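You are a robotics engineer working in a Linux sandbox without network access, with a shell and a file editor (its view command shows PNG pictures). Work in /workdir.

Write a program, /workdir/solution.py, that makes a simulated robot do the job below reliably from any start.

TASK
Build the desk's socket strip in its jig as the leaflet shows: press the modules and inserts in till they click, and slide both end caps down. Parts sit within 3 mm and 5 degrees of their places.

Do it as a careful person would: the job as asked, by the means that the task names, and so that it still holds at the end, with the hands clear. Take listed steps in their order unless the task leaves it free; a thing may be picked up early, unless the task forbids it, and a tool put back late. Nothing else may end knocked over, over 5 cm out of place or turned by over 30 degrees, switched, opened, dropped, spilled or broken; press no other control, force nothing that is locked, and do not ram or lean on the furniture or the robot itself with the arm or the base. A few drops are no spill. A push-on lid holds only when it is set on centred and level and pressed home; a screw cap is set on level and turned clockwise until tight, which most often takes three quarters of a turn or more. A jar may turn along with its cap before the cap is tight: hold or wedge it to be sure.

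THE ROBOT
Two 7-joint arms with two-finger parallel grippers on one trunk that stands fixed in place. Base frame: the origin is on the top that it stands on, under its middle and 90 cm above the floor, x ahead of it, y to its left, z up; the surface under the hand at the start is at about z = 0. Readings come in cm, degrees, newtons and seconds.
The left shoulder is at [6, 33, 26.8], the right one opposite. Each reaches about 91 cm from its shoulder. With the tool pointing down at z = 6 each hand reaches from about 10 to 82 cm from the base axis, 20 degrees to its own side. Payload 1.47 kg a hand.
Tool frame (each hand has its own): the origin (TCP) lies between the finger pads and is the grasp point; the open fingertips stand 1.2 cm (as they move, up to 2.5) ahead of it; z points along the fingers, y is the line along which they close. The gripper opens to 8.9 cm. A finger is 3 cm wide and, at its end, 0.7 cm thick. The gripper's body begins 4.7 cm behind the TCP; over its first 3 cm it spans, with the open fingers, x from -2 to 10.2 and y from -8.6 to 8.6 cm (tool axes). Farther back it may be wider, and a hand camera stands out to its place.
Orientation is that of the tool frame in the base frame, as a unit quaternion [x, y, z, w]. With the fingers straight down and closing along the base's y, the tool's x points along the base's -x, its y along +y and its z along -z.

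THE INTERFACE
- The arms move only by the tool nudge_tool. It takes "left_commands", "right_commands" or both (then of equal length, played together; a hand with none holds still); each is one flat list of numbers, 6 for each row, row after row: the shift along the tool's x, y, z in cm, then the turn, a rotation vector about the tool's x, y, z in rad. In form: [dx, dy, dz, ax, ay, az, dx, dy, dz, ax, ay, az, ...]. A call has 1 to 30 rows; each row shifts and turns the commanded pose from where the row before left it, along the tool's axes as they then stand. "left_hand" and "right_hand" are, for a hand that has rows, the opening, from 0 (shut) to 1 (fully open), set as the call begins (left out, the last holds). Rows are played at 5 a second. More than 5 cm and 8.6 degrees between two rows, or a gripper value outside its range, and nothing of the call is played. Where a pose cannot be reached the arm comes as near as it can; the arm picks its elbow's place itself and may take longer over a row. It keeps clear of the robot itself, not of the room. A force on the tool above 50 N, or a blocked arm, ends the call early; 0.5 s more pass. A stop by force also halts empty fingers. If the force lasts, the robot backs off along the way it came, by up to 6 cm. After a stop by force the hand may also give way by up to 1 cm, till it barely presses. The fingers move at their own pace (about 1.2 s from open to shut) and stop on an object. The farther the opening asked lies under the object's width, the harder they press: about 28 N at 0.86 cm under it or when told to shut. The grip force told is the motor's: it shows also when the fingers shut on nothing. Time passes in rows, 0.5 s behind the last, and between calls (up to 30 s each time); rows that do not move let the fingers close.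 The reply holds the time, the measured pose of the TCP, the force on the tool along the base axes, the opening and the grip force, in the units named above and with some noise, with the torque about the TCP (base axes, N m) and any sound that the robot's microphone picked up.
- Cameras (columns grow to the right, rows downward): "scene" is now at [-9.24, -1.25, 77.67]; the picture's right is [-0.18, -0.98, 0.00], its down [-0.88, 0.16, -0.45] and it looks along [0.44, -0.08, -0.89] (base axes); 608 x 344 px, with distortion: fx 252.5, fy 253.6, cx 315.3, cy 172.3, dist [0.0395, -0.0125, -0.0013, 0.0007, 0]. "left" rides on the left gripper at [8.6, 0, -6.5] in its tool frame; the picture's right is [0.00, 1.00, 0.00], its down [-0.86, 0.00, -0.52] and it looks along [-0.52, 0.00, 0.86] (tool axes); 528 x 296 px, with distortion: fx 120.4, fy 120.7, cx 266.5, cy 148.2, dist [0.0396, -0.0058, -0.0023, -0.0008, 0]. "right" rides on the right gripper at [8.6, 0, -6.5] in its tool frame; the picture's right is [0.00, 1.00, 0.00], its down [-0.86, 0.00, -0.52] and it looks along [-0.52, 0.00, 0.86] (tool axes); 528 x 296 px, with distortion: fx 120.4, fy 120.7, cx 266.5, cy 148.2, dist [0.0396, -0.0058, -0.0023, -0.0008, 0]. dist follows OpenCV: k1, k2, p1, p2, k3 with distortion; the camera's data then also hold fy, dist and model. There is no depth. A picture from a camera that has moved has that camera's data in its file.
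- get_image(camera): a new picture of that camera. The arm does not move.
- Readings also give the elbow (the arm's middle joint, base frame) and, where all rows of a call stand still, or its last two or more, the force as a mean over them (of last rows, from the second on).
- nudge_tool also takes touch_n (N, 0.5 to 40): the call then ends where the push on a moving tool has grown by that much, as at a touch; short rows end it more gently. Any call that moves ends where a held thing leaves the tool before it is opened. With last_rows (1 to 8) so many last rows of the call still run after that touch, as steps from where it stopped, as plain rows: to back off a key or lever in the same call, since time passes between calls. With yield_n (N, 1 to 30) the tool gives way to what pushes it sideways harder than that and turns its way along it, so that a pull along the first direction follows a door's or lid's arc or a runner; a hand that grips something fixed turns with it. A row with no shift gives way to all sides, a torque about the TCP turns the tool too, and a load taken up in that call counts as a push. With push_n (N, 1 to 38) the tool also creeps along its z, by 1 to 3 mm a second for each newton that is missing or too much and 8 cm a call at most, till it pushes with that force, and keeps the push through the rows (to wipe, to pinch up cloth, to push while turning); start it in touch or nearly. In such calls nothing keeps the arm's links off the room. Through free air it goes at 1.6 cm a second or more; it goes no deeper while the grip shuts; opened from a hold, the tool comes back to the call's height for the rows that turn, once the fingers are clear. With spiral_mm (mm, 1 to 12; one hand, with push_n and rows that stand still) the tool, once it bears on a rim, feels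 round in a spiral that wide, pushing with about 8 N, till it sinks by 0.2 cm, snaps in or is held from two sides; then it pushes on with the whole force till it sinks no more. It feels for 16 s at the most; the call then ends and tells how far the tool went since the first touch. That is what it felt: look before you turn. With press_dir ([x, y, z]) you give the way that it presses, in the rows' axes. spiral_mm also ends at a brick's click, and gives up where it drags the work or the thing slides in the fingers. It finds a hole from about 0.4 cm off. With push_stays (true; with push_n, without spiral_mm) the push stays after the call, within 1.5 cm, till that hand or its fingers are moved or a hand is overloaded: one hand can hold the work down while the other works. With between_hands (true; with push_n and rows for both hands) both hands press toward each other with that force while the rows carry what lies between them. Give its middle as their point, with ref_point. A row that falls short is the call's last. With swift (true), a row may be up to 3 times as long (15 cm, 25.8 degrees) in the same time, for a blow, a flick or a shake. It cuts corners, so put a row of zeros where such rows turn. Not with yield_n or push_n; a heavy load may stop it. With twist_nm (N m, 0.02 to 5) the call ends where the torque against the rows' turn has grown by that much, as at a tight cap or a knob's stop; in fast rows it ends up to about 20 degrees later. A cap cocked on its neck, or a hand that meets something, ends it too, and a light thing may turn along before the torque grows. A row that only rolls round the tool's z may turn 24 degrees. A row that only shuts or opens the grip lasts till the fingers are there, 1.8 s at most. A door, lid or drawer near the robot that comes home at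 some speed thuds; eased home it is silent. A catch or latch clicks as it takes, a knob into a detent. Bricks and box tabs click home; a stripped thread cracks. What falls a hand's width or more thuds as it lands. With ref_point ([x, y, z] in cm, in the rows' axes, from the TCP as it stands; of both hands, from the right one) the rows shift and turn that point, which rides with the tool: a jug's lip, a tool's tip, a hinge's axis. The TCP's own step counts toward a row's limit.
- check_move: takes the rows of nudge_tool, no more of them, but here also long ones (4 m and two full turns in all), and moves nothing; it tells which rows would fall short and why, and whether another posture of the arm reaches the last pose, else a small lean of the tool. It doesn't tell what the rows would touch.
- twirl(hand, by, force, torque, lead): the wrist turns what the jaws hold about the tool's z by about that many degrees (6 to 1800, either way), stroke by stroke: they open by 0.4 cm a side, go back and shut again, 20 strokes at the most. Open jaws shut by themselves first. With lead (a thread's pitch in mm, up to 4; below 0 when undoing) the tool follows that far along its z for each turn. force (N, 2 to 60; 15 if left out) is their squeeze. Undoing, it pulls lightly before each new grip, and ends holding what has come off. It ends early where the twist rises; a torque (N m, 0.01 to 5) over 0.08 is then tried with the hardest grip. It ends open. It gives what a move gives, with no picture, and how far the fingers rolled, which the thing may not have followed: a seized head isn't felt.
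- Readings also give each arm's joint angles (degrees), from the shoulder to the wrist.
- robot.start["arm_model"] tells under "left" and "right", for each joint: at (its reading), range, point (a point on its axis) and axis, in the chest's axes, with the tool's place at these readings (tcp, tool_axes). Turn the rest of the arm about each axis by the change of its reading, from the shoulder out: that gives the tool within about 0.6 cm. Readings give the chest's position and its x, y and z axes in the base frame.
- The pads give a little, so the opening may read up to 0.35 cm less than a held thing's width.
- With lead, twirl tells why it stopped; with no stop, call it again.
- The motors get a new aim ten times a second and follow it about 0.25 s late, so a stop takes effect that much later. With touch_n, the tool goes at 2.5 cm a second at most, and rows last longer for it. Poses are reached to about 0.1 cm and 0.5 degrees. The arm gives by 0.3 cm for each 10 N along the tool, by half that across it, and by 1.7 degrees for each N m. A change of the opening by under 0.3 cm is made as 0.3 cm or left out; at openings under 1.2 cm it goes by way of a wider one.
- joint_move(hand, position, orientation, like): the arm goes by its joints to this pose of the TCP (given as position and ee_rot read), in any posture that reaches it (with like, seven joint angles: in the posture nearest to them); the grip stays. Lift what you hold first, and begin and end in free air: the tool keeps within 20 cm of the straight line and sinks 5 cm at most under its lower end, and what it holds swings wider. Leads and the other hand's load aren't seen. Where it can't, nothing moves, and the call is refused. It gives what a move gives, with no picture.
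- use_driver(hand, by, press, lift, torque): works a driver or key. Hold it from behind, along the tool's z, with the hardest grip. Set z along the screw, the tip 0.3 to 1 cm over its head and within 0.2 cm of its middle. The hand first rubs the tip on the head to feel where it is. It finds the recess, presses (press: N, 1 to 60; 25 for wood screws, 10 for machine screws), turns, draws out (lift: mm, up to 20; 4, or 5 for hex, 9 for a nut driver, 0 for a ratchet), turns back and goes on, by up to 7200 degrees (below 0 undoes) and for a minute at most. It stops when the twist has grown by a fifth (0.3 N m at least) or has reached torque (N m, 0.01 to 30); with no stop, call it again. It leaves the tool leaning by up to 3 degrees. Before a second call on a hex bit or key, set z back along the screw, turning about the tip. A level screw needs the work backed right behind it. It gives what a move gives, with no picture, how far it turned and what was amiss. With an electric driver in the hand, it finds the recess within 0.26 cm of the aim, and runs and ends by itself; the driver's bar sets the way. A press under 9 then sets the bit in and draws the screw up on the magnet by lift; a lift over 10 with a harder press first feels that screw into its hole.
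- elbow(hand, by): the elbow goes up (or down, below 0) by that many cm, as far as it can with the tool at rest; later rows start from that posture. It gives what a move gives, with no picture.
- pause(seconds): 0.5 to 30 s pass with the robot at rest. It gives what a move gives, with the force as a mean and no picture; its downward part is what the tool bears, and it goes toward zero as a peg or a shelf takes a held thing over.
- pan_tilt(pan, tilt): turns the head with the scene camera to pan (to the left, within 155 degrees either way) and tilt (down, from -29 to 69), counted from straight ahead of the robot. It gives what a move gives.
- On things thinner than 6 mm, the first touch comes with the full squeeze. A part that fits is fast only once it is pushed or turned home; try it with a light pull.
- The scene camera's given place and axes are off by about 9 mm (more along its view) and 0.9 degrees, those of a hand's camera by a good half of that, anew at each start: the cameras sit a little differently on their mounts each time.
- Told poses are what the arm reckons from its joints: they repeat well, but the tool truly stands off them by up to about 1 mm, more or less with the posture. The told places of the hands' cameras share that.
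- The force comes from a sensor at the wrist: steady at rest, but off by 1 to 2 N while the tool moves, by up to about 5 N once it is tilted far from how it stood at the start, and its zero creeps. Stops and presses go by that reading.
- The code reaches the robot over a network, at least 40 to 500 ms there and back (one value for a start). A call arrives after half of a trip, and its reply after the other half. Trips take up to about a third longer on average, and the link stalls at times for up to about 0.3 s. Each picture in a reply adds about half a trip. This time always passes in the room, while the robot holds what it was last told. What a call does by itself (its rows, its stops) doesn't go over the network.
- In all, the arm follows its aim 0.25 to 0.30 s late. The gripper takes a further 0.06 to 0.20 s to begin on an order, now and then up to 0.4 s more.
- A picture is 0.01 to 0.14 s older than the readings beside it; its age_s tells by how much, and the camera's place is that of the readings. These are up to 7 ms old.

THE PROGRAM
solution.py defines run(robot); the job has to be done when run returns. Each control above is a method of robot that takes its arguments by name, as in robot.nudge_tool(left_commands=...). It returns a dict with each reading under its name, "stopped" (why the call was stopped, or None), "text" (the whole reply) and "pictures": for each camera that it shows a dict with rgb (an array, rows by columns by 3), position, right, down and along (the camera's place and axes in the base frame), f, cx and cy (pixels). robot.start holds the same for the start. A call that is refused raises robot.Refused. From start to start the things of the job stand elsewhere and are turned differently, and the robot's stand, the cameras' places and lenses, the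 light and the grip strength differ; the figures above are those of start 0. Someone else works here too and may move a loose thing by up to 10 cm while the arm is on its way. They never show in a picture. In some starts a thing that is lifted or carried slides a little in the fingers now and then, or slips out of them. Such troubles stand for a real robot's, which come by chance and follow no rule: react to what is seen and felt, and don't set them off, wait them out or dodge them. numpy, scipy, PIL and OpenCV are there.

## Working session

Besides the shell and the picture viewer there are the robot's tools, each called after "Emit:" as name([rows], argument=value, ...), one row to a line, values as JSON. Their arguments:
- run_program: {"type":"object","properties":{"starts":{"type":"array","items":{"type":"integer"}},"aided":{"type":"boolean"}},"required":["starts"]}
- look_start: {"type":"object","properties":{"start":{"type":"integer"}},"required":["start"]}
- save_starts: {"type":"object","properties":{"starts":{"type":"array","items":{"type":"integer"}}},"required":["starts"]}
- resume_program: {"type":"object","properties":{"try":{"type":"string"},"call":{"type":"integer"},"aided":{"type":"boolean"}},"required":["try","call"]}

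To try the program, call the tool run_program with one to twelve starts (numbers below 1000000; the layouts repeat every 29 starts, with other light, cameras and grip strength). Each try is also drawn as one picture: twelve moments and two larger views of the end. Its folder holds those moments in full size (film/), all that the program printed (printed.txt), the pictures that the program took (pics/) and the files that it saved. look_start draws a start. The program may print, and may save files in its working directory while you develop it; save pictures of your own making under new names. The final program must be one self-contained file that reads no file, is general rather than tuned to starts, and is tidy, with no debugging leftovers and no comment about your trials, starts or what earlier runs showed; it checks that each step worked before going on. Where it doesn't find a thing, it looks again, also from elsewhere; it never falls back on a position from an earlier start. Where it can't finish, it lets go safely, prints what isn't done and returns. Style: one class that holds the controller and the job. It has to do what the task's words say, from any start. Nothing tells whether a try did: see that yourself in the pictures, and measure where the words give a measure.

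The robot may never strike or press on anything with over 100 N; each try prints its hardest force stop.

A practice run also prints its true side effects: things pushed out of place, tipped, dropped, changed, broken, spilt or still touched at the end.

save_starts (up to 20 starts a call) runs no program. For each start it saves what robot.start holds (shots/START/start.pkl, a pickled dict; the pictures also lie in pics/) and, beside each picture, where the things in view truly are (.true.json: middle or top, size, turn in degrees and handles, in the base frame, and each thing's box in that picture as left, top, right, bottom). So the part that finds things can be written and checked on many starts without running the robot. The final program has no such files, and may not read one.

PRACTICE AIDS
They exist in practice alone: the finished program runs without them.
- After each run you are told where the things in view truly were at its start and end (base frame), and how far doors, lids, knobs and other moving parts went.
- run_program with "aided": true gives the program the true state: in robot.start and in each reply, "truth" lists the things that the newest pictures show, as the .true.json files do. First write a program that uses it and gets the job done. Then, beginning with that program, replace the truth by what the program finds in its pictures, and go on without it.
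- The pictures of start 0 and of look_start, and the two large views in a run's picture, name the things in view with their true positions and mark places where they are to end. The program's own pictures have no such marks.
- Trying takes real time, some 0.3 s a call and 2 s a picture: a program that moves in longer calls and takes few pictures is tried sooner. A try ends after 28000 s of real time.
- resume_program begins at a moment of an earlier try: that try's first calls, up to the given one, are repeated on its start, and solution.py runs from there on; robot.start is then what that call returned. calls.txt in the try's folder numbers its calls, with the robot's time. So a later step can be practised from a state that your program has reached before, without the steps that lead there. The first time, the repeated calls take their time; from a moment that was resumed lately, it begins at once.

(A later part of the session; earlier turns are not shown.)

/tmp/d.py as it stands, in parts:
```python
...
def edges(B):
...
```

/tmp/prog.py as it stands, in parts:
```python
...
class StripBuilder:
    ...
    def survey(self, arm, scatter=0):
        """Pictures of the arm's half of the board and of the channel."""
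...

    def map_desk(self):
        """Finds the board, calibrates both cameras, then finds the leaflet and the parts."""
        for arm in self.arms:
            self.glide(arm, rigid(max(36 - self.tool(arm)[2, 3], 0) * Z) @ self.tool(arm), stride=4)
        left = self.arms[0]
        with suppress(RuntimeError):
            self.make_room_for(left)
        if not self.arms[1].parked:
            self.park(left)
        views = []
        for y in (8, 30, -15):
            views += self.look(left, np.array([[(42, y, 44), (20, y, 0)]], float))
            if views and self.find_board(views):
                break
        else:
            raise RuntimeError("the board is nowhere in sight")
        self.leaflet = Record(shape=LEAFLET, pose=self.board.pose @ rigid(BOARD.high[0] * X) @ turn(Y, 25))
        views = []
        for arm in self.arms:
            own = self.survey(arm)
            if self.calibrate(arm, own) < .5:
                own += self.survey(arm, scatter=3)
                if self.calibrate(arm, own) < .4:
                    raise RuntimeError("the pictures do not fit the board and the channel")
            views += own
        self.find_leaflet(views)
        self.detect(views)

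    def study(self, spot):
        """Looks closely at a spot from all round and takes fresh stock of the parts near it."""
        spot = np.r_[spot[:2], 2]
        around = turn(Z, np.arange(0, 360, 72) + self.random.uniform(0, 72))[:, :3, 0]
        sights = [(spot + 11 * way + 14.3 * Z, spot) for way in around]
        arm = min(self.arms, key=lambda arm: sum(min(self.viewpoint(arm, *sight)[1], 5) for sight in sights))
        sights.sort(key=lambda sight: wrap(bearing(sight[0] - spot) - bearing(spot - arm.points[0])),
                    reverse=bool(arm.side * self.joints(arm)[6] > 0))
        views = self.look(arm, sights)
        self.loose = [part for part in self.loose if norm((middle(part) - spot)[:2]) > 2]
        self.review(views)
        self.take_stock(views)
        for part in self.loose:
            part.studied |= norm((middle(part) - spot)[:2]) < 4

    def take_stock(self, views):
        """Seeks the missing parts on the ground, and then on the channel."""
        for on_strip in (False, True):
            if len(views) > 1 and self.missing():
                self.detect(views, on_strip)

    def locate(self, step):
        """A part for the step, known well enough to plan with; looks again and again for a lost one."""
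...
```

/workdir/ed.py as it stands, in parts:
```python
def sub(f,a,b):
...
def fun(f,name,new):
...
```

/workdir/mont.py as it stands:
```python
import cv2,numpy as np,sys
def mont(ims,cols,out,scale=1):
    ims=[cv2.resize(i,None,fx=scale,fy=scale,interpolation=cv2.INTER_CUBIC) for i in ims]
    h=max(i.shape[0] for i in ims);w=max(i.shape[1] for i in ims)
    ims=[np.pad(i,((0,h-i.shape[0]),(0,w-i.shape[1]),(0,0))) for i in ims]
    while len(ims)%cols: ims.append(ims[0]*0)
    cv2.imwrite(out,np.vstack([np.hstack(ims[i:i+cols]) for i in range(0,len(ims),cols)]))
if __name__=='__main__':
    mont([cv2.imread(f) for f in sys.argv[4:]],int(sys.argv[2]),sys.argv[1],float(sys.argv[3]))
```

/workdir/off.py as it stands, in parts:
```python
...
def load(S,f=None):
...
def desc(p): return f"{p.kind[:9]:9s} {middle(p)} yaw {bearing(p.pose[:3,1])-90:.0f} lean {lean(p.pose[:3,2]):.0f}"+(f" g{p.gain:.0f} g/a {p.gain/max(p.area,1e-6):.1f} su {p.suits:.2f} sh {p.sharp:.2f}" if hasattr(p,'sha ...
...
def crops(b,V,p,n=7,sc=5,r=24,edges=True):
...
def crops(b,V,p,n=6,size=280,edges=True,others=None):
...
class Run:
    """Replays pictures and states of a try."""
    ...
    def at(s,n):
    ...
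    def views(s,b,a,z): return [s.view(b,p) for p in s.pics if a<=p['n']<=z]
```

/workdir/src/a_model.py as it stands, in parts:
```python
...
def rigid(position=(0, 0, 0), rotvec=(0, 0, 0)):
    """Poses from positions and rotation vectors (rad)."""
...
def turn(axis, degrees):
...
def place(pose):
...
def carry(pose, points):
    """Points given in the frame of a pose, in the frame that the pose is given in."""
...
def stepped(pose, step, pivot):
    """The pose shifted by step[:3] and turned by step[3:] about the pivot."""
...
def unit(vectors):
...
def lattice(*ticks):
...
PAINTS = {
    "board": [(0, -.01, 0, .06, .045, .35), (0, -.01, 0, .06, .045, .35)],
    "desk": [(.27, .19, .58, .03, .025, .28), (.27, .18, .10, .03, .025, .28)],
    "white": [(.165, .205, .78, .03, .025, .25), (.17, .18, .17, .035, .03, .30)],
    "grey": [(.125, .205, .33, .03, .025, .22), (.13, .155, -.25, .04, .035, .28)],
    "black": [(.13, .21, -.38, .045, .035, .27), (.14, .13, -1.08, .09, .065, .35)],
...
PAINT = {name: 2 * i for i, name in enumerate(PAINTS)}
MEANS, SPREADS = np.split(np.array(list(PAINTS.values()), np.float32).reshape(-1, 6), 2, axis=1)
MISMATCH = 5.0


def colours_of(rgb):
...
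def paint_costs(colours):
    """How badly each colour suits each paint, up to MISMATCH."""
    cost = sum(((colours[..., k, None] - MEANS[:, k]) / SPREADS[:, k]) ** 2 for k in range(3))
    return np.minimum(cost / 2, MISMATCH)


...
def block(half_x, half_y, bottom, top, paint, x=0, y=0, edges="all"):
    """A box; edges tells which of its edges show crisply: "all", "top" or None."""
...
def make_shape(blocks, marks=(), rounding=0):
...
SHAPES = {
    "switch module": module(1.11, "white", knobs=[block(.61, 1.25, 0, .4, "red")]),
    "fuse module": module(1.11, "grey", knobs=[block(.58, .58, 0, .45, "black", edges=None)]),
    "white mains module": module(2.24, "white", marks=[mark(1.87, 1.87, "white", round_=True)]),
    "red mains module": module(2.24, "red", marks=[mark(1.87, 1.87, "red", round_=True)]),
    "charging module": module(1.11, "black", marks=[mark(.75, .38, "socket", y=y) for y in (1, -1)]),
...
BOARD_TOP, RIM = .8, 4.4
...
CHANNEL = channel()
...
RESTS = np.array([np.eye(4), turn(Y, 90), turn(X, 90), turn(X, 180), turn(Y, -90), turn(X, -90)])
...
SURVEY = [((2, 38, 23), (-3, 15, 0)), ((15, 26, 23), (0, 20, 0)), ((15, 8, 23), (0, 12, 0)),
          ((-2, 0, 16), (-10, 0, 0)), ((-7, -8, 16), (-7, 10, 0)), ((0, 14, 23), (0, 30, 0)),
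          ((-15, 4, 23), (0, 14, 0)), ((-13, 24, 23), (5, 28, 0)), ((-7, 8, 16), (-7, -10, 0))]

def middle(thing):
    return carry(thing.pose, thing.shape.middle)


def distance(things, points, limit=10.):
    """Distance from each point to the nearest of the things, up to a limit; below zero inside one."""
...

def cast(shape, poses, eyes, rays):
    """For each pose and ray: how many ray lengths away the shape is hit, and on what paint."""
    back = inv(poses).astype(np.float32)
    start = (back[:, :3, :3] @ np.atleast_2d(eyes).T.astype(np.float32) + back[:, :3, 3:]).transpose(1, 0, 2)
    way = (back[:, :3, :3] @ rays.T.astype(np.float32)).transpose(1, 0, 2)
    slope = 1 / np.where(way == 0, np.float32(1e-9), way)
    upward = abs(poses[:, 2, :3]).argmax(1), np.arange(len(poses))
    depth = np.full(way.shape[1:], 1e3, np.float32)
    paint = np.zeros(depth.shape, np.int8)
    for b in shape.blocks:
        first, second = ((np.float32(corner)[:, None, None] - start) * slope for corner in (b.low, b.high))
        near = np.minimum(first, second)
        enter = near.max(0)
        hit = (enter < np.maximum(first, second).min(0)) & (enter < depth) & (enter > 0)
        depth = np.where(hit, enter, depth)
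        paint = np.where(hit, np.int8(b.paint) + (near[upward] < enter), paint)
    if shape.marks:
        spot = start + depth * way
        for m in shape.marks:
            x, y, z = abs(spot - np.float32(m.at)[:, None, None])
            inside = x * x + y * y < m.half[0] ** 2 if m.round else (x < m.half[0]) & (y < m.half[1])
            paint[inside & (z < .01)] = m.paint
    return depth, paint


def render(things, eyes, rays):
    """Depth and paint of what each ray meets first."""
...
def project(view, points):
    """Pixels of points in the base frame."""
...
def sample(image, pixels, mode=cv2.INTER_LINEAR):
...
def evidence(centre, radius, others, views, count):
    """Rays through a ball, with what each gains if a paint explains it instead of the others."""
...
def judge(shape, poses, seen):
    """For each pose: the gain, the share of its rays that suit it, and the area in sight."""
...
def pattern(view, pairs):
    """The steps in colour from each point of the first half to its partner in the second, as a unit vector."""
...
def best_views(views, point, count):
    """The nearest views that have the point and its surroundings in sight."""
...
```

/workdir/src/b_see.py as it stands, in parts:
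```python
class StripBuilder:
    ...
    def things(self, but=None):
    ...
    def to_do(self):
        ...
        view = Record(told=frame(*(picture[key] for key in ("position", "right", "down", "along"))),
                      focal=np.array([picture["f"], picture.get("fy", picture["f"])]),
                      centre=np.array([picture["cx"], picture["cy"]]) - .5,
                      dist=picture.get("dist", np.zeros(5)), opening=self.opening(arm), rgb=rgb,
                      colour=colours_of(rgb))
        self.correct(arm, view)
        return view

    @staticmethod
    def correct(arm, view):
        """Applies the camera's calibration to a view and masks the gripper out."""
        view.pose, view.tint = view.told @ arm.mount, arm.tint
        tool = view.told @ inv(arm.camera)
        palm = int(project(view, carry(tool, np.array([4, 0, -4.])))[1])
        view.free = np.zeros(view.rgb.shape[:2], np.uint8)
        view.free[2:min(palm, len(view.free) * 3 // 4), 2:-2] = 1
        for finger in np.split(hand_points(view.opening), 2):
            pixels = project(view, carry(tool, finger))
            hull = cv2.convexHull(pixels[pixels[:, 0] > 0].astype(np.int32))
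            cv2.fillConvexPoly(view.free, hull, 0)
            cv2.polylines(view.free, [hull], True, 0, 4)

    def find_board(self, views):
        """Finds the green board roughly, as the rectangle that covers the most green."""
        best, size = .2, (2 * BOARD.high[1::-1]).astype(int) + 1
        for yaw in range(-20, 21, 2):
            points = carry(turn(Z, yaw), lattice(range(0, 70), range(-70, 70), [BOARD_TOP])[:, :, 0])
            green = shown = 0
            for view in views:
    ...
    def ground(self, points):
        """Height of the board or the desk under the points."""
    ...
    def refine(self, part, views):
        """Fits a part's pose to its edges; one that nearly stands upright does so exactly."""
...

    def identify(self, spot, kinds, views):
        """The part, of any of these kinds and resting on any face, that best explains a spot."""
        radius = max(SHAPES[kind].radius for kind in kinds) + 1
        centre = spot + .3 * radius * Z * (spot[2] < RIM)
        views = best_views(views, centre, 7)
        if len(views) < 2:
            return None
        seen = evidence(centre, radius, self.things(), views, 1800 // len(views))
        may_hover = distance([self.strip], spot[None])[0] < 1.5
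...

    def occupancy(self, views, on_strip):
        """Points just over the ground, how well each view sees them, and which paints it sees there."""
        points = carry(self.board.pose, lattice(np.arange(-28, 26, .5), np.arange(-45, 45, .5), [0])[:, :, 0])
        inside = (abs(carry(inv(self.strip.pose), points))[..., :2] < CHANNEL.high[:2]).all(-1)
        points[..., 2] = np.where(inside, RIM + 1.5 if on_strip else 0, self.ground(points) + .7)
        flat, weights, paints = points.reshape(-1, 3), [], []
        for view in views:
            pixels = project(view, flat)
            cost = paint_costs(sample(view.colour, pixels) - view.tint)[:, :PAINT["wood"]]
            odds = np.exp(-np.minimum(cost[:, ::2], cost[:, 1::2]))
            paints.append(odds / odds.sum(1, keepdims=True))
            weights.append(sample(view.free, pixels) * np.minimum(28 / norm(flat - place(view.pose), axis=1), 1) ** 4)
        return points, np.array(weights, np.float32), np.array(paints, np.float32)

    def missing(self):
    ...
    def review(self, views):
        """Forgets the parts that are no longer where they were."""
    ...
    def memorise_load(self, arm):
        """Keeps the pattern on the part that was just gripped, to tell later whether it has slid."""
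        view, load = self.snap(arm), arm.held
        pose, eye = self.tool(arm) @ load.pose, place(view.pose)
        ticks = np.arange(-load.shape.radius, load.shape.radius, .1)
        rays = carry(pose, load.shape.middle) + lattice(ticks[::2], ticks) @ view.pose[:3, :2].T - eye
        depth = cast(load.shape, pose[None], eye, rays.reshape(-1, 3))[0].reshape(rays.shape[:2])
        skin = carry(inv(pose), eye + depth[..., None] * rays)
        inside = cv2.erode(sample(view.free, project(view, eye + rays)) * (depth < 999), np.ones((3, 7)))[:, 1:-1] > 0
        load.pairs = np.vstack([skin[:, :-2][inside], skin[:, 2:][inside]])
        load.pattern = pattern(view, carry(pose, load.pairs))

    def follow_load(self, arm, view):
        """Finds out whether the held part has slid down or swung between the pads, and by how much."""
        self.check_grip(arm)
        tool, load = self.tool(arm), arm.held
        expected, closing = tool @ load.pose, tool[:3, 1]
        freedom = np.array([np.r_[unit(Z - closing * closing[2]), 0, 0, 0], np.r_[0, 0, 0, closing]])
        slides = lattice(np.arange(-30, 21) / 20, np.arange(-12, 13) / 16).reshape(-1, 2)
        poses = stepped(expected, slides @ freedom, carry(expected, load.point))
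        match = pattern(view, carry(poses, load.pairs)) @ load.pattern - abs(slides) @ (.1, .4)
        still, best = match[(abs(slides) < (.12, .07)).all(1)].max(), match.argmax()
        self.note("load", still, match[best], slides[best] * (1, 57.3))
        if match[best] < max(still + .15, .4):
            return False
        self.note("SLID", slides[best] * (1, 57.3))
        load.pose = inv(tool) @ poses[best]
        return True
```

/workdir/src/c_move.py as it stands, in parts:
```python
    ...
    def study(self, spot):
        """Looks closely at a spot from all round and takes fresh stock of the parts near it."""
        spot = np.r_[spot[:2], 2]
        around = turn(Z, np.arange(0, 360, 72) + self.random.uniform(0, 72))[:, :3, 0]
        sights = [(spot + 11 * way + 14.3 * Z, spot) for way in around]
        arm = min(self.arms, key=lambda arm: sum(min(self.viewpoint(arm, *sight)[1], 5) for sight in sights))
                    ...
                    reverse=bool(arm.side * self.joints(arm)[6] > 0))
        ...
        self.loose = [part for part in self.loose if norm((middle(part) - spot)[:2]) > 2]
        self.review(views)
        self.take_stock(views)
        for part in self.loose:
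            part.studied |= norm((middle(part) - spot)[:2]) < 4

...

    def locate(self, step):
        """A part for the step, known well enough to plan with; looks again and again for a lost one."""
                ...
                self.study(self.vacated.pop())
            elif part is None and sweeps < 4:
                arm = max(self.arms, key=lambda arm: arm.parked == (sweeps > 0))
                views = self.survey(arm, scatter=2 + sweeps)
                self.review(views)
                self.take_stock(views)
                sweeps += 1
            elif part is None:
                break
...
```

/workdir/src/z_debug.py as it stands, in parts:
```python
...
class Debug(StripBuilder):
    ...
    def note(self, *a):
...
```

```bash
cd /workdir && cat > t10.py <<'E'
from off import *
CASES=[('011_start4',184,195,(26.5,-7.8,4.7)),('011_start7',257,268,(21.2,-5.1,4.6)),('011_start9',153,164,(24.9,1.5,5.3)),('011_start11',61,72,(21.0,13.0,6.7)),('011_start13',61,72,(23.1,11.9,6.7)),('009_start2',237,250,(26.4,-2.8,5.1))]
rows=[]
for name,a,z,c in CASES:
    R=Run(name); b=R.at(a); V=R.views(b,a,z)
    t=Record(shape=make_shape([block(3.5,3.5,-2,2,'white')]),pose=rigid(c))
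    rows.append(np.hstack(crops(b,V,t,5,250,False)))
cv2.imwrite('/tmp/o.png',np.vstack(rows))
E
python3 t10.py
```

```text
(no output)
```

View /tmp/o.png

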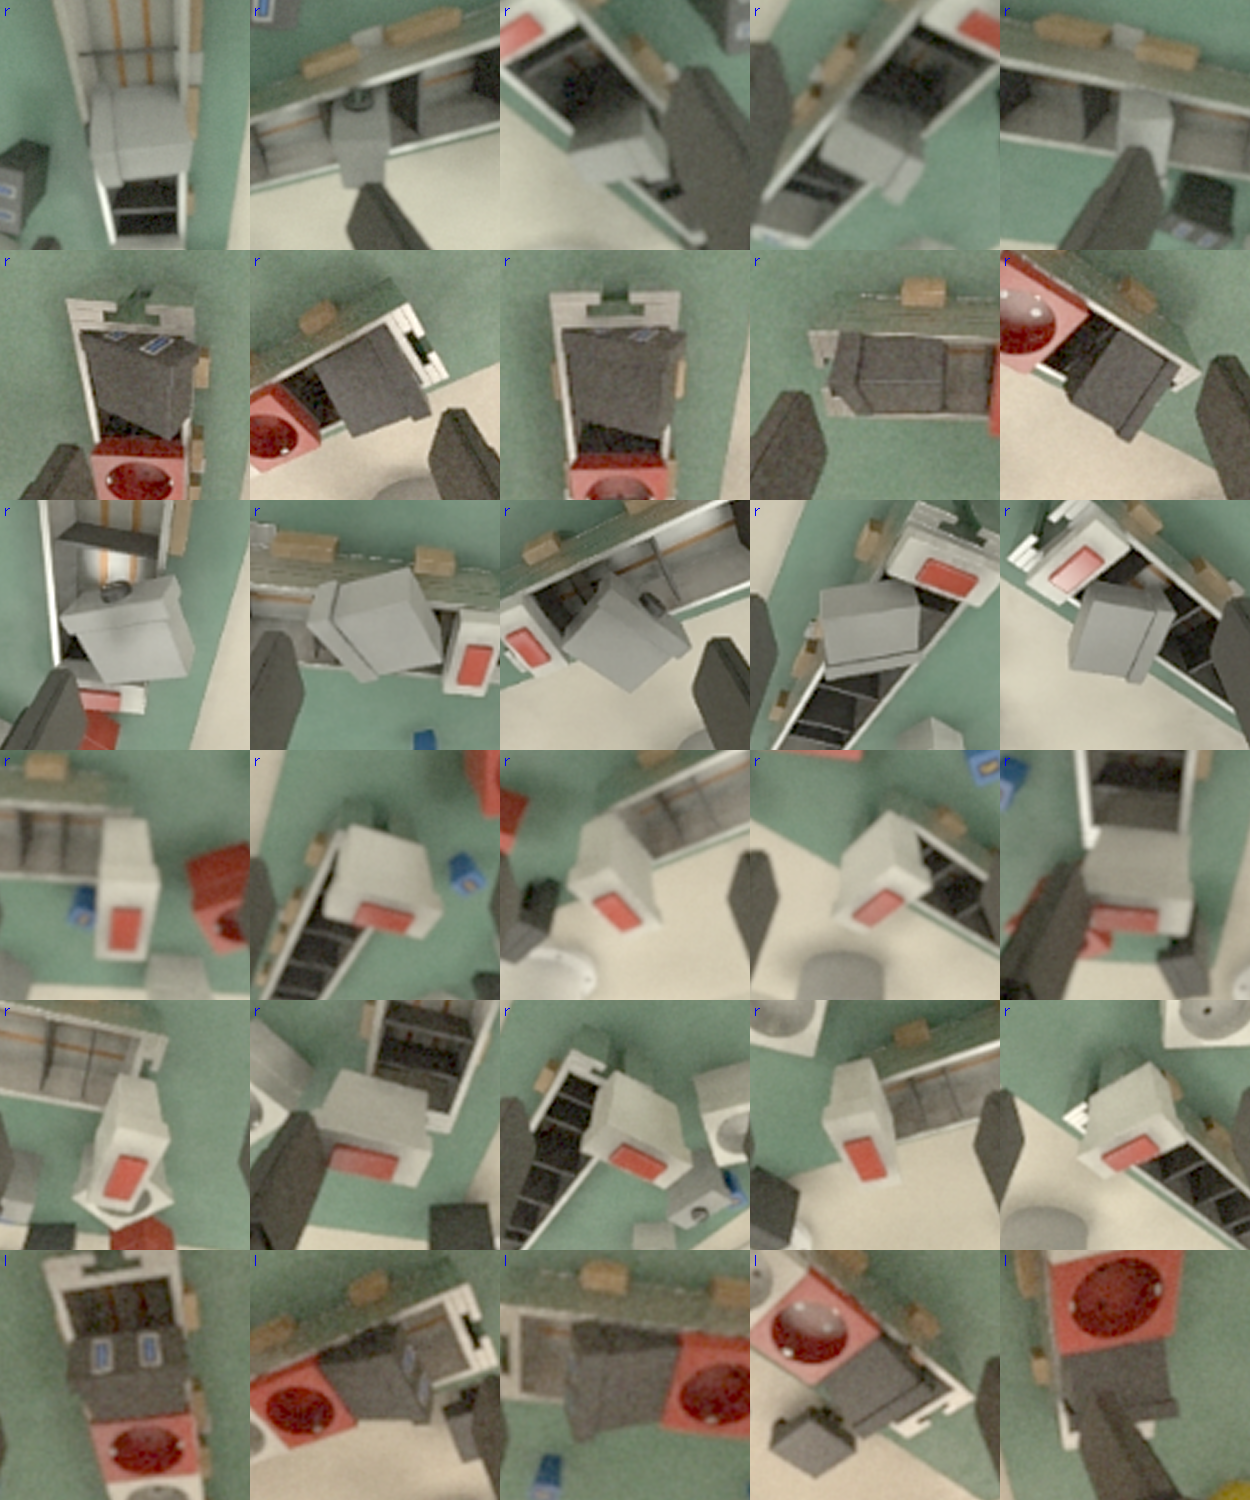

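```bash
cd /workdir && cat > t11.py <<'E'
from off import *
CASES=[('011_start4',184,195,(26.5,-7.8,4.7),82),('011_start7',257,268,(21.2,-5.1,4.6),87),('011_start9',153,164,(24.9,1.5,5.3),93),('011_start11',61,72,(21.7,13.3,6.7),0),('011_start13',61,72,(23.6,12.5,6.7),0),('009_start2',237,250,(26.4,-2.8,5.1),60)]
BIAS=float(sys.argv[1]); 
pc=prog.paint_costs
def pc2(c):
    x=pc(c); m=PAINT['metal']; x[...,m:m+2]=np.minimum(x[...,m:m+2]+BIAS,5); return x
prog.paint_costs=pc2
rng=np.random.default_rng(0)
def gains(shape,poses,seen): return np.concatenate([judge(shape,p,seen)[0] for p in np.array_split(poses,len(poses)//24+1)])
def search(b,kind,centre,V):
    shape=SHAPES[kind]; radius=shape.radius+1.5
    V=best_views(V,centre,7); seen=evidence(centre,radius,b.things(),V,2000//len(V))
    n=1500
    rv=Rotation.random(n,rng).as_rotvec(); rv[:n//6]*=(0.05,.05,1)
    poses=rigid(centre+rng.normal(size=(n,3))*.6,rv)@rigid(-shape.middle)
    g=gains(shape,poses,seen)
    for pr in np.linspace(0,1,16):
        poses=poses[np.argsort(-g)[:int(200*.08**pr)]]
        steps=rng.normal(size=(12,len(poses),6))*.5*.15**pr*(1,1,1,.4,.4,.4); steps[0]=0
        T=stepped(poses,steps,carry(poses,shape.middle)[:,0]); G=gains(shape,T.reshape(-1,4,4),seen).reshape(12,-1)
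        poses,g=T[G.argmax(0),np.arange(len(poses))],G.max(0)
    seen=evidence(centre,radius,b.things(),V,1500); out=[]
    for pose in poses:
        p=Record(kind=kind,shape=shape,pose=pose); p.sharp=b.refine(p,V); (p.gain,),(p.suits,),(p.area,)=judge(shape,p.pose[None],seen); out.append(p)
    return sorted(out,key=lambda p:-p.gain*p.sharp)
rows=[]
for name,a,z,c,tilt in CASES:
    R=Run(name); b=R.at(a); V=R.views(b,a,z); kind=b.to_do()[0].kind; t=time.time()
    o=search(b,kind,np.r_[c[:2]+rng.normal(size=2)*.5,5.7],V); print(name,c,tilt,round(time.time()-t))
    for p in o[:3]: print('   ',desc(p))
    rows.append(np.hstack(crops(b,V,o[0],5,250,True)))
cv2.imwrite('/tmp/o.png',np.vstack(rows))
E
python3 t11.py 1.8
```

```text
011_start4 (26.5, -7.8, 4.7) 82 1
    fuse modu [26.65 -7.74  4.79] yaw -162 lean 82 g93 g/a 1.5 su 0.86 sh 0.49
    fuse modu [26.65 -7.74  4.79] yaw -162 lean 82 g93 g/a 1.5 su 0.86 sh 0.49
    fuse modu [26.65 -7.74  4.79] yaw -162 lean 82 g93 g/a 1.5 su 0.86 sh 0.49
011_start7 (21.2, -5.1, 4.6) 87 2
    charging  [21.26 -5.04  4.58] yaw 89 lean 88 g165 g/a 1.5 su 0.98 sh 0.71
    charging  [21.27 -5.04  4.59] yaw -91 lean 88 g165 g/a 1.5 su 0.98 sh 0.71
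    charging  [21.27 -5.04  4.58] yaw 89 lean 88 g165 g/a 1.5 su 0.98 sh 0.71
011_start9 (24.9, 1.5, 5.3) 93 2
    fuse modu [24.83  1.51  5.39] yaw -243 lean 93 g294 g/a 2.5 su 0.97 sh 0.74
    fuse modu [24.83  1.51  5.39] yaw -63 lean 93 g293 g/a 2.5 su 0.97 sh 0.74
    fuse modu [24.83  1.51  5.39] yaw -63 lean 93 g293 g/a 2.5 su 0.97 sh 0.74
011_start11 (21.7, 13.3, 6.7) 0 2
    switch mo [21.62 13.3   6.78] yaw -89 lean 0 g165 g/a 1.4 su 0.91 sh 0.63
    switch mo [21.62 13.3   6.78] yaw -269 lean 0 g165 g/a 1.4 su 0.91 sh 0.63
    switch mo [21.62 13.3   6.78] yaw -269 lean 0 g165 g/a 1.4 su 0.91 sh 0.63
011_start13 (23.6, 12.5, 6.7) 0 2
    switch mo [23.74 12.43  6.76] yaw -95 lean 0 g178 g/a 1.7 su 0.90 sh 0.65
    switch mo [23.74 12.43  6.76] yaw 85 lean 0 g178 g/a 1.7 su 0.90 sh 0.65
    switch mo [23.74 12.43  6.76] yaw -95 lean 0 g178 g/a 1.7 su 0.90 sh 0.65
009_start2 (26.4, -2.8, 5.1) 60 2
    charging  [26.44 -2.74  5.1 ] yaw 89 lean 72 g140 g/a 1.5 su 0.91 sh 0.63
    charging  [26.45 -2.76  5.07] yaw -91 lean 70 g141 g/a 1.6 su 0.92 sh 0.62
    charging  [26.45 -2.76  5.07] yaw 89 lean 71 g141 g/a 1.6 su 0.92 sh 0.62
```

```bash
cd /workdir && cat > e1.py <<'E'
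from ed import *
sub('a','MISMATCH = 5.0\n','MISMATCH = 5.0\nVAGUENESS = np.repeat([1.8 * (name == "metal") for name in PAINTS], 2).astype(np.float32)\n')
sub('a','return np.minimum(cost / 2, MISMATCH)','return np.minimum(cost / 2 + VAGUENESS, MISMATCH)')
fun('b','rested','''
    def rested(self, shape, poses):
        """The poses raised or lowered till the shape rests on the ground."""
        points = carry(poses, shape.edges[:, :3])
        return rigid(np.outer((self.ground(points) - points[..., 2]).max(1), Z)) @ poses
''')
fun('b','identify','''
    def guess_resting(self, kinds, centre, seen):
        """The best explanations of the evidence by a part that rests on the ground, on any face."""
        guesses = []
        for kind in kinds:
            shape, symmetric = SHAPES[kind], kind != "end cap"
            for rest in RESTS[:4] if symmetric else RESTS:
                poses = self.rested(shape, rigid(centre) @ turn(Z, range(0, 360, 15)) @ rest @ rigid(-shape.middle))
                quarters = np.arange(2 if symmetric and abs(rest[2, 2]) > .5 else 4)
                guesses += [make_part(kind, poses[k]) for k in judge(shape, poses, seen)[0].argmax() - 6 * quarters]
        for progress in np.linspace(0, 1, 11):
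            for guess in guesses:
                steps = self.random.normal(size=(16, 6)) * .6 * .2 ** progress * (1, 1, 1, .35, .35, .35)
                steps[:8, 2:5] = steps[0] = 0
                poses = self.rested(guess.shape, stepped(guess.pose, steps, middle(guess)))
                gains = judge(guess.shape, poses, seen)[0]
                guess.pose, guess.gain = poses[gains.argmax()], gains.max()
            guesses = sorted(guesses, key=lambda guess: -guess.gain)[:int(28 - 18 * progress ** .5)]
            guesses = [guess for guess in guesses if guess.gain > (.45 + .3 * progress) * max(guesses[0].gain, 10)]
        return guesses

    def guess_fallen(self, kinds, centre, seen):
        """The best explanations of the evidence by a part at any slant and any height."""
        guesses = []
        for kind in kinds:
            shape = SHAPES[kind]
            turns = Rotation.from_quat(self.random.normal(size=(1500, 4))).as_rotvec()
            turns[:250, :2] = 0
            trials = (rigid(centre + .6 * self.random.normal(size=turns.shape), turns) @ rigid(-shape.middle))[None]
            for progress in np.linspace(0, 1, 17):
                batches = np.array_split(trials.reshape(-1, 4, 4), trials.size // 400)
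                gains = np.concatenate([judge(shape, batch, seen)[0] for batch in batches]).reshape(len(trials), -1)
                best = np.argsort(-gains.max(0))[:int(200 * .06 ** progress)]
                poses = trials[gains.argmax(0)[best], best]
                steps = self.random.normal(size=(12, len(poses), 6)) * .5 * .15 ** progress * (1, 1, 1, .4, .4, .4)
                steps[0] = 0
                trials = stepped(poses, steps, carry(poses, shape.middle)[:, 0])
            flips = poses[0] @ rigid(shape.middle, np.pi * np.eye(3)) @ rigid(-shape.middle)
            guesses += [make_part(kind, pose) for pose in (*poses, *flips)]
        return guesses

    def identify(self, centre, kinds, views, guesser):
        """The part of one of these kinds that best explains what is around a point."""
        radius = max(SHAPES[kind].radius for kind in kinds) + 1.2
        centre = centre + .3 * radius * Z * (centre[2] < RIM)
        views = best_views(views, centre, 7)
        if len(views) < 2:
            return None
        guesses = guesser(kinds, centre, evidence(centre, radius, self.things(), views, 2000 // len(views)))
        seen = evidence(centre, radius, self.things(), views, 1500)
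        for guess in guesses:
            guess.sharp = self.refine(guess, views)
            (guess.gain,), (guess.suits,), (guess.area,) = judge(guess.shape, guess.pose[None], seen)
        part = max(guesses, key=lambda guess: guess.gain * guess.sharp, default=None)
        if part: part.rivals = guesses
        if part: part.nviews = len(views)
        return part
''')
sub('a','def middle(thing):','''def make_part(kind, pose):
    return Record(kind=kind, shape=SHAPES[kind], pose=pose, studied=False)


def middle(thing):''')
fun('b','occupancy','''
    @staticmethod
    def occupancy(views, points):
        """How well each view sees the points, and which paints it sees there."""
        weights, paints = [], []
        for view in views:
            pixels, reach = project(view, points), norm(points - place(view.pose), axis=1)
            cost = paint_costs(sample(view.colour, pixels) - view.tint)[:, :PAINT["wood"]]
            odds = np.exp(-np.minimum(cost[:, ::2], cost[:, 1::2]))
            paints.append(odds / odds.sum(1, keepdims=True))
            weights.append(sample(view.free, pixels) * np.minimum(28 / reach, 1) ** 4)
        return np.array(weights, np.float32), np.array(paints, np.float32)
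''')
fun('b','detect','''
    def detect(self, views, guesser, height=None):
        """Adds the missing parts that are where no view sees the ground, at a height or just over it."""
        grid = lattice(np.arange(-28, 26, .5), np.arange(-45, 45, .5), [0])
        points = carry(self.board.pose, grid.reshape(-1, 3))
        points[:, 2] = height or self.ground(points) + .7
        weights, paints = self.occupancy(views, points)
        untried = (distance([self.strip, *self.loose], points) < 4) | (guesser == self.guess_resting)
        added = self.things()
        for _ in range(6 + 2 * sum(self.missing().values())):
            if not self.missing():
                break
            untried &= distance(added, points) > .4
            for view, weight in zip(views, weights):
                shown = np.flatnonzero(weight)
                weight[shown] *= render(added, place(view.pose), points[shown] - place(view.pose))[0] > 1
            shares = np.einsum("vn,vnp->np", weights, paints) / (weights.sum(0)[:, None] + .3)
            filled = np.maximum(shares[:, 2:].sum(1) - 3 * shares[:, 0] - 1.5 * shares[:, 1], 0) * untried
            filled *= np.count_nonzero(weights > .1, axis=0) >= 2
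            filled = cv2.GaussianBlur(filled.reshape(grid.shape[:2]), (0, 0), 2).ravel()
            if filled.max() < .12:
                break
            spot = points[filled.argmax()]
            away = norm(points - spot, axis=1)
            share = shares[away < .8].mean(0)
            kinds = [kind for kind in (SHAPES if guesser == self.guess_resting else self.missing())
                     if share[SHAPES[kind].blocks[0].paint // 2] > .15]
            part = self.identify(spot, kinds, views, guesser) if set(kinds) & set(self.missing()) else None
            self.note(spot, filled.max(), part)
            if part and part.suits > .6 and part.sharp > .47 and part.gain > part.area:
                self.loose.append(part)
                added = [part]
            else:
                untried &= away > 2.5
                added = []
''')
fun('c','take_stock','''
    def take_stock(self, views):
        """Seeks the missing parts on the ground, then on top of other things, then leaning on them."""
        for guesser, height in ((self.guess_resting, None), (self.guess_fallen, RIM + 1.5), (self.guess_fallen, None)):
            if len(views) > 1 and self.missing():
                self.detect(views, guesser, height)
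''')
sub('c','        self.detect(views)\n','        self.detect(views, self.guess_resting)\n')
sub('b','''        load.pattern = pattern(view, carry(pose, load.pairs))''','''        load.pattern = pattern(view, carry(pose, load.pairs)).reshape(-1, 3)''')
sub('b','''        match = pattern(view, carry(poses, load.pairs)) @ load.pattern - abs(slides) @ (.1, .4)
''','''        depth = render([self.strip], place(view.pose), carry(expected, load.pairs) - .4 * Z - place(view.pose))[0]
        shown = (depth > 1).reshape(2, -1).all(0)
        match = pattern(view, carry(poses, load.pairs[np.tile(shown, 2)])) @ unit(load.pattern.reshape(-1, 3)[shown].ravel())
        match -= abs(slides) @ (.1, .4)
''')
E
python3 e1.py; cat > t12.py <<'E'
from off import *
CASES=[('011_start4',184,195,(26.5,-7.8,4.7),82),('011_start7',257,268,(21.2,-5.1,4.6),87),('011_start9',153,164,(24.9,1.5,5.3),93),('011_start11',61,72,(21.7,13.3,6.7),0),('011_start13',61,72,(23.6,12.5,6.7),0),('009_start2',237,250,(26.4,-2.8,5.1),60),('008_start18',96,106,0,0),
('011_start4',227,243,0,0),('011_start7',300,317,0,0),('011_start9',176,192,0,0),('011_start11',103,120,0,0),('011_start13',104,121,0,0)]
for name,a,z,c,tilt in CASES:
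    R=Run(name); b=R.at(a); V=R.views(b,a,z); t=time.time(); print('##',name,c,tilt,dict(b.missing()),len(V))
    b.take_stock(V); print('   missing',dict(b.missing()),round(time.time()-t))
E
python3 t12.py | sed -E 's/ +/ /g'
```

```text
## 011_start4 (26.5, -7.8, 4.7) 82 {'fuse module': 1} 6
[26.62 -7.47 5.9 ] 0.84 fuse module [26.65 -7.74 4.79] yaw -161.8 lean 82 g/a 1.5 su 0.86 sh 0.49
 missing {} 2
## 011_start7 (21.2, -5.1, 4.6) 87 {'charging module': 1} 6
[21.59 -5.97 1.5 ] 0.27 end cap [21.29 -4.89 3.27] yaw -82.4 lean 14 g/a 1.1 su 0.89 sh 0.39
[20.59 -4.97 5.9 ] 0.75 charging module [21.26 -5.03 4.58] yaw -91.5 lean 88 g/a 1.5 su 0.97 sh 0.70
 missing {} 3
## 011_start9 (24.9, 1.5, 5.3) 93 {'fuse module': 1} 6
[24.93 1.52 5.9 ] 0.89 fuse module [24.83 1.51 5.39] yaw -63.1 lean 93 g/a 2.5 su 0.98 sh 0.74
 missing {} 2
## 011_start11 (21.7, 13.3, 6.7) 0 {'switch module': 1} 6
[37.5 18.99 5.9 ] 0.70 switch module [39.14 19.61 1.8 ] yaw -82.2 lean 46 g/a 0.2 su 0.87 sh 0.94
[37.49 5.49 5.9 ] 0.60 switch module [42.47 4.96 11.51] yaw -131.9 lean 76 g/a 0.0 su 0.00 sh 0.00
[21.49 5.51 5.9 ] 0.59 switch module [23.7 5.8 0.18] yaw -115.3 lean 63 g/a 0.6 su 0.62 sh 0.19
 missing {'switch module': 1} 5
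## 011_start13 (23.6, 12.5, 6.7) 0 {'switch module': 1} 6
[30.16 13.95 5.9 ] 0.66 switch module [30.6 13.91 0.4 ] yaw -49.7 lean 95 g/a 0.5 su 0.72 sh 0.72
[22.65 12.47 5.9 ] 0.62 switch module [23.74 12.43 6.76] yaw -94.9 lean 0 g/a 1.7 su 0.90 sh 0.65
 missing {} 4
## 009_start2 (26.4, -2.8, 5.1) 60 {'charging module': 1} 6
[26.48 -2.93 5.9 ] 0.81 charging module [26.45 -2.76 5.07] yaw -90.8 lean 71 g/a 1.6 su 0.93 sh 0.62
 missing {} 2
## 008_start18 0 0 {'fuse module': 1} 5
[26.52 13.61 5.9 ] 0.78 fuse module [26.57 14.19 4.52] yaw 90.6 lean 0 g/a 1.6 su 0.90 sh 0.75
 missing {} 2
## 011_start4 0 0 {'fuse module': 1} 9
[26.62 -7.47 5.9 ] 0.86 fuse module [26.6 -7.78 4.81] yaw -163.5 lean 83 g/a 2.2 su 0.96 sh 0.60
 missing {} 2
## 011_start7 0 0 {'charging module': 1} 9
[21.59 -5.97 1.5 ] 0.27 end cap [21.33 -5.14 4.06] yaw 89.2 lean 91 g/a 1.3 su 0.91 sh 0.58
[22.08 12.03 5.9 ] 0.73 charging module [22.18 12.99 3.4 ] yaw -3.0 lean 90 g/a 1.3 su 0.80 sh 0.65
 missing {} 3
## 011_start9 0 0 {'fuse module': 1} 9
[25.43 1.52 5.9 ] 0.89 fuse module [24.81 1.53 5.38] yaw 116.9 lean 93 g/a 2.7 su 0.96 sh 0.73
 missing {} 2
## 011_start11 0 0 {'switch module': 1} 9
[38.5 19.99 5.9 ] 0.67 switch module [38.54 19.54 0.96] yaw 142.0 lean 79 g/a -0.8 su 0.67 sh 0.88
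[21.48 1.01 5.9 ] 0.59 switch module [22.45 -0.09 -0.13] yaw -38.2 lean 117 g/a 0.3 su 0.55 sh 0.31
[ 12.46 -20.48 5.9 ] 0.59 switch module [ 13.68 -22.64 10.79] yaw -36.2 lean 115 g/a 0.0 su 0.00 sh 0.00
[37.47 -8.51 5.9 ] 0.49 switch module [38.23 -9.35 1.89] yaw -137.2 lean 100 g/a -0.2 su 0.89 sh 0.60
 missing {'switch module': 1} 8
## 011_start13 0 0 {'switch module': 1} 9
[30.66 13.95 5.9 ] 0.69 switch module [29.91 13.61 1.94] yaw -169.9 lean 93 g/a 0.2 su 0.91 sh 0.75
[22.65 11.47 5.9 ] 0.63 switch module [23.14 11.83 6.75] yaw -94.0 lean 0 g/a 2.0 su 0.91 sh 0.74
 missing {} 5
```

```bash
cd /workdir && cat > e2.py <<'E'
from ed import *
fun('a','evidence','''
def probe(view, targets, others):
    """For rays to the targets: how far off the others are, and what each paint gains on them."""
    eye = place(view.pose)
    pixels, rays = project(view, targets), unit(targets - eye)
    depth, paint = render(others, eye, rays)
    cost, row = paint_costs(sample(view.colour, pixels) - view.tint), np.arange(len(rays))
    behind = np.min([cost[:, :PAINT["white"]].min(1), cost[row, paint], cost[row, paint ^ 1]], 0)
    return Record(free=sample(view.free, pixels) > 0, eyes=np.tile(eye, (len(rays), 1)), rays=rays,
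                  depth=depth, cost=cost, gain=behind[:, None] - cost)


def evidence(centre, radius, others, views, count):
    """Probes a ball with so many rays from each view."""
    index = np.arange(count)
    disc = radius * np.sqrt((index + .5) / count)[:, None] * turn(Z, 137.508 * index)[:, :2, 0]
    found = []
    for view in views:
        ahead = centre - place(view.pose)
        right = unit(np.cross(view.pose[:3, 1], ahead))
        found.append(vars(probe(view, centre + disc @ [right, unit(np.cross(ahead, right))], others)))
    return Record(**{key: np.concatenate([seen[key][seen["free"]] for seen in found]) for key in found[0]})
''')
sub('a','def cast(shape','''def overlap(part, others):
    """How deep a part and the other things reach into each other."""
    own = np.vstack([carry(part.pose, part.shape.edges[:, :3]), middle(part)])
    theirs = np.vstack([carry(other.pose, other.shape.edges[:, :3]) for other in others])
    return -min(distance(others, own).min(), distance([part], theirs).min())


def cast(shape''')
fun('b','identify','''
    def identify(self, centre, kinds, views, guesser):
        """The part of one of these kinds that best explains what is around a point, if one does well."""
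        radius, others = max(SHAPES[kind].radius for kind in kinds) + 1.2, self.things()
        views = best_views(views, centre, 7)
        if len(views) < 2:
            return None
        guesses = guesser(kinds, centre, evidence(centre, radius, others, views, 2000 // len(views)))
        seen = evidence(centre, radius, others, views, 1500)
        for guess in guesses:
            guess.sharp = self.refine(guess, views)
            (guess.gain,), (guess.suits,), (guess.area,) = judge(guess.shape, guess.pose[None], seen)
        guesses = [guess for guess in guesses if overlap(guess, others) < .5]
        part = max(guesses, key=lambda guess: guess.gain * guess.sharp, default=None)
        self.note(centre, part and overlap(part, others), part and part.area / len(views) / part.shape.radius ** 2, part)
        return part if part and part.suits > .6 and part.sharp > .47 and part.gain > part.area else None
''')
fun('b','detect','''
    def detect(self, views):
        """Adds the missing parts that stand where no view sees the ground."""
        grid = lattice(np.arange(-28, 26, .5), np.arange(-45, 45, .5), [0])
        points = carry(self.board.pose, grid.reshape(-1, 3))
        points[:, 2] = self.ground(points) + .7
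        weights, paints = self.occupancy(views, points)
        untried = (abs(carry(inv(self.strip.pose), points))[:, :2] > CHANNEL.high[:2]).any(1)
        added = self.things()
        for _ in range(6 + 2 * sum(self.missing().values())):
            if not self.missing():
                break
            untried &= distance(added, points) > .4
            for view, weight in zip(views, weights):
                shown = np.flatnonzero(weight)
                weight[shown] *= render(added, place(view.pose), points[shown] - place(view.pose))[0] > 1
            shares = np.einsum("vn,vnp->np", weights, paints) / (weights.sum(0)[:, None] + .3)
            filled = np.maximum(shares[:, 2:].sum(1) - 3 * shares[:, 0] - 1.5 * shares[:, 1], 0) * untried
            filled *= np.count_nonzero(weights > .1, axis=0) >= 2
            filled = cv2.GaussianBlur(filled.reshape(grid.shape[:2]), (0, 0), 2).ravel()
            if filled.max() < .12:
                break
            spot = points[filled.argmax()]
            away = norm(points - spot, axis=1)
            share = shares[away < .8].mean(0)
            kinds = [kind for kind, shape in SHAPES.items() if share[shape.blocks[0].paint // 2] > .15]
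            part = None
            if set(kinds) & set(self.missing()):
                centre = spot + .3 * (max(SHAPES[kind].radius for kind in kinds) + 1) * Z
                part = self.identify(centre, kinds, views, self.guess_resting)
            added = [part] if part else []
            self.loose += added
            untried &= away > (0 if part else 2.5)

    def detect_fallen(self, views, kind):
        """Adds a missing part that lies on another thing or leans on it."""
        points = carry(self.board.pose, lattice(range(-20, 20), range(-38, 38), np.arange(1.1, 8)).reshape(-1, 3))
        points = points[abs(distance([self.strip, *self.loose], points) - 1.7) < 1.4]
        paint, gain, count = SHAPES[kind].blocks[0].paint, 0, 0
        for view in views:
            seen, reach = probe(view, points, self.things()), norm(points - place(view.pose), axis=1)
            shown = seen.free & (seen.depth > reach) & (reach < 35)
            gain = gain + shown * np.minimum(seen.gain[:, paint:paint + 2].max(1), 2.5)
            count = count + shown
        merit = np.maximum(gain / (count + 2) - .5, 0) * (count > 2)
        best = np.argsort(-merit)[:600]
        points, merit = points[best], merit[best]
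        near = norm(points[:, None] - points, axis=2) < .8 * SHAPES[kind].radius
        for _ in range(5):
            cluster = near[(near @ merit).argmax()]
            if merit[cluster].sum() < .3:
                return
            centre = np.average(points[cluster], 0, merit[cluster])
            self.note("fallen?", merit[cluster].sum())
            if part := self.identify(centre, [kind], views, self.guess_fallen):
                self.loose.append(part)
                return
            merit[cluster] = 0
''')
fun('c','take_stock','''
    def take_stock(self, views):
        """Forgets the parts that have gone and seeks the missing ones, first on the ground."""
        self.review(views)
        if len(views) > 1:
            self.detect(views)
            for kind in self.missing():
                self.detect_fallen(views, kind)
''')
sub('c','        self.detect(views, self.guess_resting)\n','        self.detect(views)\n')
sub('c','''        self.review(views)
        self.take_stock(views)
        for part''','''        self.take_stock(views)
        for part''')
sub('c','''                arm = max(self.arms, key=lambda arm: arm.parked == (sweeps > 0))
                views = self.survey(arm, scatter=2 + sweeps)
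                self.review(views)
                self.take_stock(views)
                sweeps += 1
''','''                self.sweep(afresh=sweeps > 0)
                sweeps += 1
''')
sub('c','sweeps < 4','sweeps < 3')
sub('c','    def locate(self, step):','''    def sweep(self, afresh):
        """Looks over the whole board for missing parts; afresh, nothing known about the others is kept."""
        views = []
        for arm in sorted(self.arms, key=lambda arm: arm.parked):
            if self.missing():
                views += self.survey(arm, scatter=4)
                self.take_stock(views)
        if afresh and self.missing() and len(views) > len(SURVEY):
            self.loose = []
            self.take_stock(views)

    def locate(self, step):''')
E
python3 e2.py; python3 t12.py | sed -E 's/ +/ /g'
```

```text
## 011_start4 (26.5, -7.8, 4.7) 82 {'fuse module': 1} 6Traceback (most recent call last):
  File "/workdir/t12.py", line 6, in <module>
    b.take_stock(V); print('   missing',dict(b.missing()),round(time.time()-t))
    ~~~~~~~~~~~~^^^
  File "/tmp/prog.py", line 1095, in take_stock
    self.review(views)
    ~~~~~~~~~~~^^^^^^^
  File "/tmp/prog.py", line 878, in review
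    for part in [part for part in self.loose if self.has_gone(part, views, self.things(part))]:
                                                ~~~~~~~~~~~~~^^^^^^^^^^^^^^^^^^^^^^^^^^^^^^^^
  File "/tmp/prog.py", line 872, in has_gone
    _, (suits,), (area,) = judge(part.shape, part.pose[None], seen)
                           ~~~~~^^^^^^^^^^^^^^^^^^^^^^^^^^^^^^^^^^^
  File "/tmp/prog.py", line 538, in judge
    return (seen.gain[row, paint] * shown).sum(1) * seen.area, suits / np.maximum(count, 1), count * seen.area
                                                    ^^^^^^^^^
AttributeError: 'types.SimpleNamespace' object has no attribute 'area'
```

```bash
cd /workdir && python3 - <<'E'
from ed import *
sub('a','''    return Record(**{key: np.concatenate([seen[key][seen["free"]] for seen in found]) for key in found[0]})''','''    return Record(area=np.pi * radius ** 2 / count,
                  **{key: np.concatenate([seen[key][seen["free"]] for seen in found]) for key in found[0]})''')
E
python3 t12.py | sed -E 's/ +/ /g'; cat all2.sh; ls t*.py
```

```text
## 011_start4 (26.5, -7.8, 4.7) 82 {'fuse module': 1} 6
fallen? 14.98
[26.18 -7.47 5.29] 0.04 1.00 fuse module [26.65 -7.74 4.79] yaw -161.7 lean 82 g/a 1.6 su 0.87 sh 0.49
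 missing {} 2
## 011_start7 (21.2, -5.1, 4.6) 87 {'charging module': 1} 6
fallen? 33.01
[21.27 -4.96 4.57] 0.03 1.72 charging module [21.26 -5.04 4.58] yaw -91.8 lean 88 g/a 1.5 su 0.97 sh 0.70
 missing {} 2
## 011_start9 (24.9, 1.5, 5.3) 93 {'fuse module': 1} 6
fallen? 60.61
[24.61 1.74 5.38] -0.02 1.62 fuse module [24.83 1.51 5.39] yaw -63.1 lean 93 g/a 2.5 su 0.97 sh 0.74
 missing {} 2
## 011_start11 (21.7, 13.3, 6.7) 0 {'switch module': 1} 6
fallen? 10.87
[21.93 13.13 5.91] -0.10 1.59 switch module [21.62 13.3 6.78] yaw -88.9 lean 0 g/a 1.4 su 0.91 sh 0.63
 missing {} 3
## 011_start13 (23.6, 12.5, 6.7) 0 {'switch module': 1} 6
fallen? 21.69
[23.26 12.49 5.68] -0.09 1.43 switch module [23.74 12.43 6.76] yaw -94.9 lean 0 g/a 1.7 su 0.90 sh 0.65
 missing {} 2
## 009_start2 (26.4, -2.8, 5.1) 60 {'charging module': 1} 6
fallen? 27.72
[26.48 -3.79 5.06] 0.06 1.65 charging module [26.45 -2.76 5.12] yaw 89.0 lean 72 g/a 1.6 su 0.92 sh 0.63
 missing {} 2
## 008_start18 0 0 {'fuse module': 1} 5
fallen? 12.45
[26.14 13.67 4.96] 0.05 1.08 fuse module [26.56 14.19 4.52] yaw -89.4 lean 0 g/a 1.6 su 0.90 sh 0.75
 missing {} 2
## 011_start4 0 0 {'fuse module': 1} 9
fallen? 39.80
[26.4 -8. 4.94] 0.00 1.34 fuse module [26.6 -7.78 4.81] yaw -163.5 lean 83 g/a 2.2 su 0.95 sh 0.61
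 missing {} 2
## 011_start7 0 0 {'charging module': 1} 9
fallen? 33.45
[21.46 -4.71 5.01] 0.00 1.38 charging module [21.28 -5.06 4.62] yaw -91.7 lean 88 g/a 1.5 su 0.96 sh 0.66
 missing {} 2
## 011_start9 0 0 {'fuse module': 1} 9
fallen? 60.16
[24.29 1.9 5.32] 0.01 1.76 fuse module [24.81 1.53 5.38] yaw -63.1 lean 93 g/a 2.7 su 0.96 sh 0.72
 missing {} 2
## 011_start11 0 0 {'switch module': 1} 9
fallen? 1.55
fallen? 0.93
[21.93 13.57 4.9 ] -0.05 1.58 switch module [21.02 13.04 6.73] yaw 88.1 lean 0 g/a 0.7 su 0.88 sh 0.78
fallen? 0.67
 missing {'switch module': 1} 6
## 011_start13 0 0 {'switch module': 1} 9
fallen? 21.78
[23.44 11.84 5.81] -0.07 1.52 switch module [23.14 11.83 6.75] yaw 86.0 lean 0 g/a 2.0 su 0.91 sh 0.74
 missing {} 3
export OMP_NUM_THREADS=1 OPENBLAS_NUM_THREADS=1
(python3 t1.py 1 2 3 5 12 16 >/tmp/a1.txt; python3 t2.py 1 2 3 5 12 16 > /tmp/a.txt) & (python3 t1.py 17 19 21 22 24 26 >/tmp/b1.txt; python3 t2.py 17 19 21 22 24 26 > /tmp/b.txt); wait; cat /tmp/a.txt /tmp/b.txt | sed -E 's/^\[[^]]*\] //; s/  +/ /g'
t1.py
t10.py
t11.py
t12.py
t2.py
t3.py
t4.py
t5.py
t6.py
t7.py
t8.py
t9.py
```

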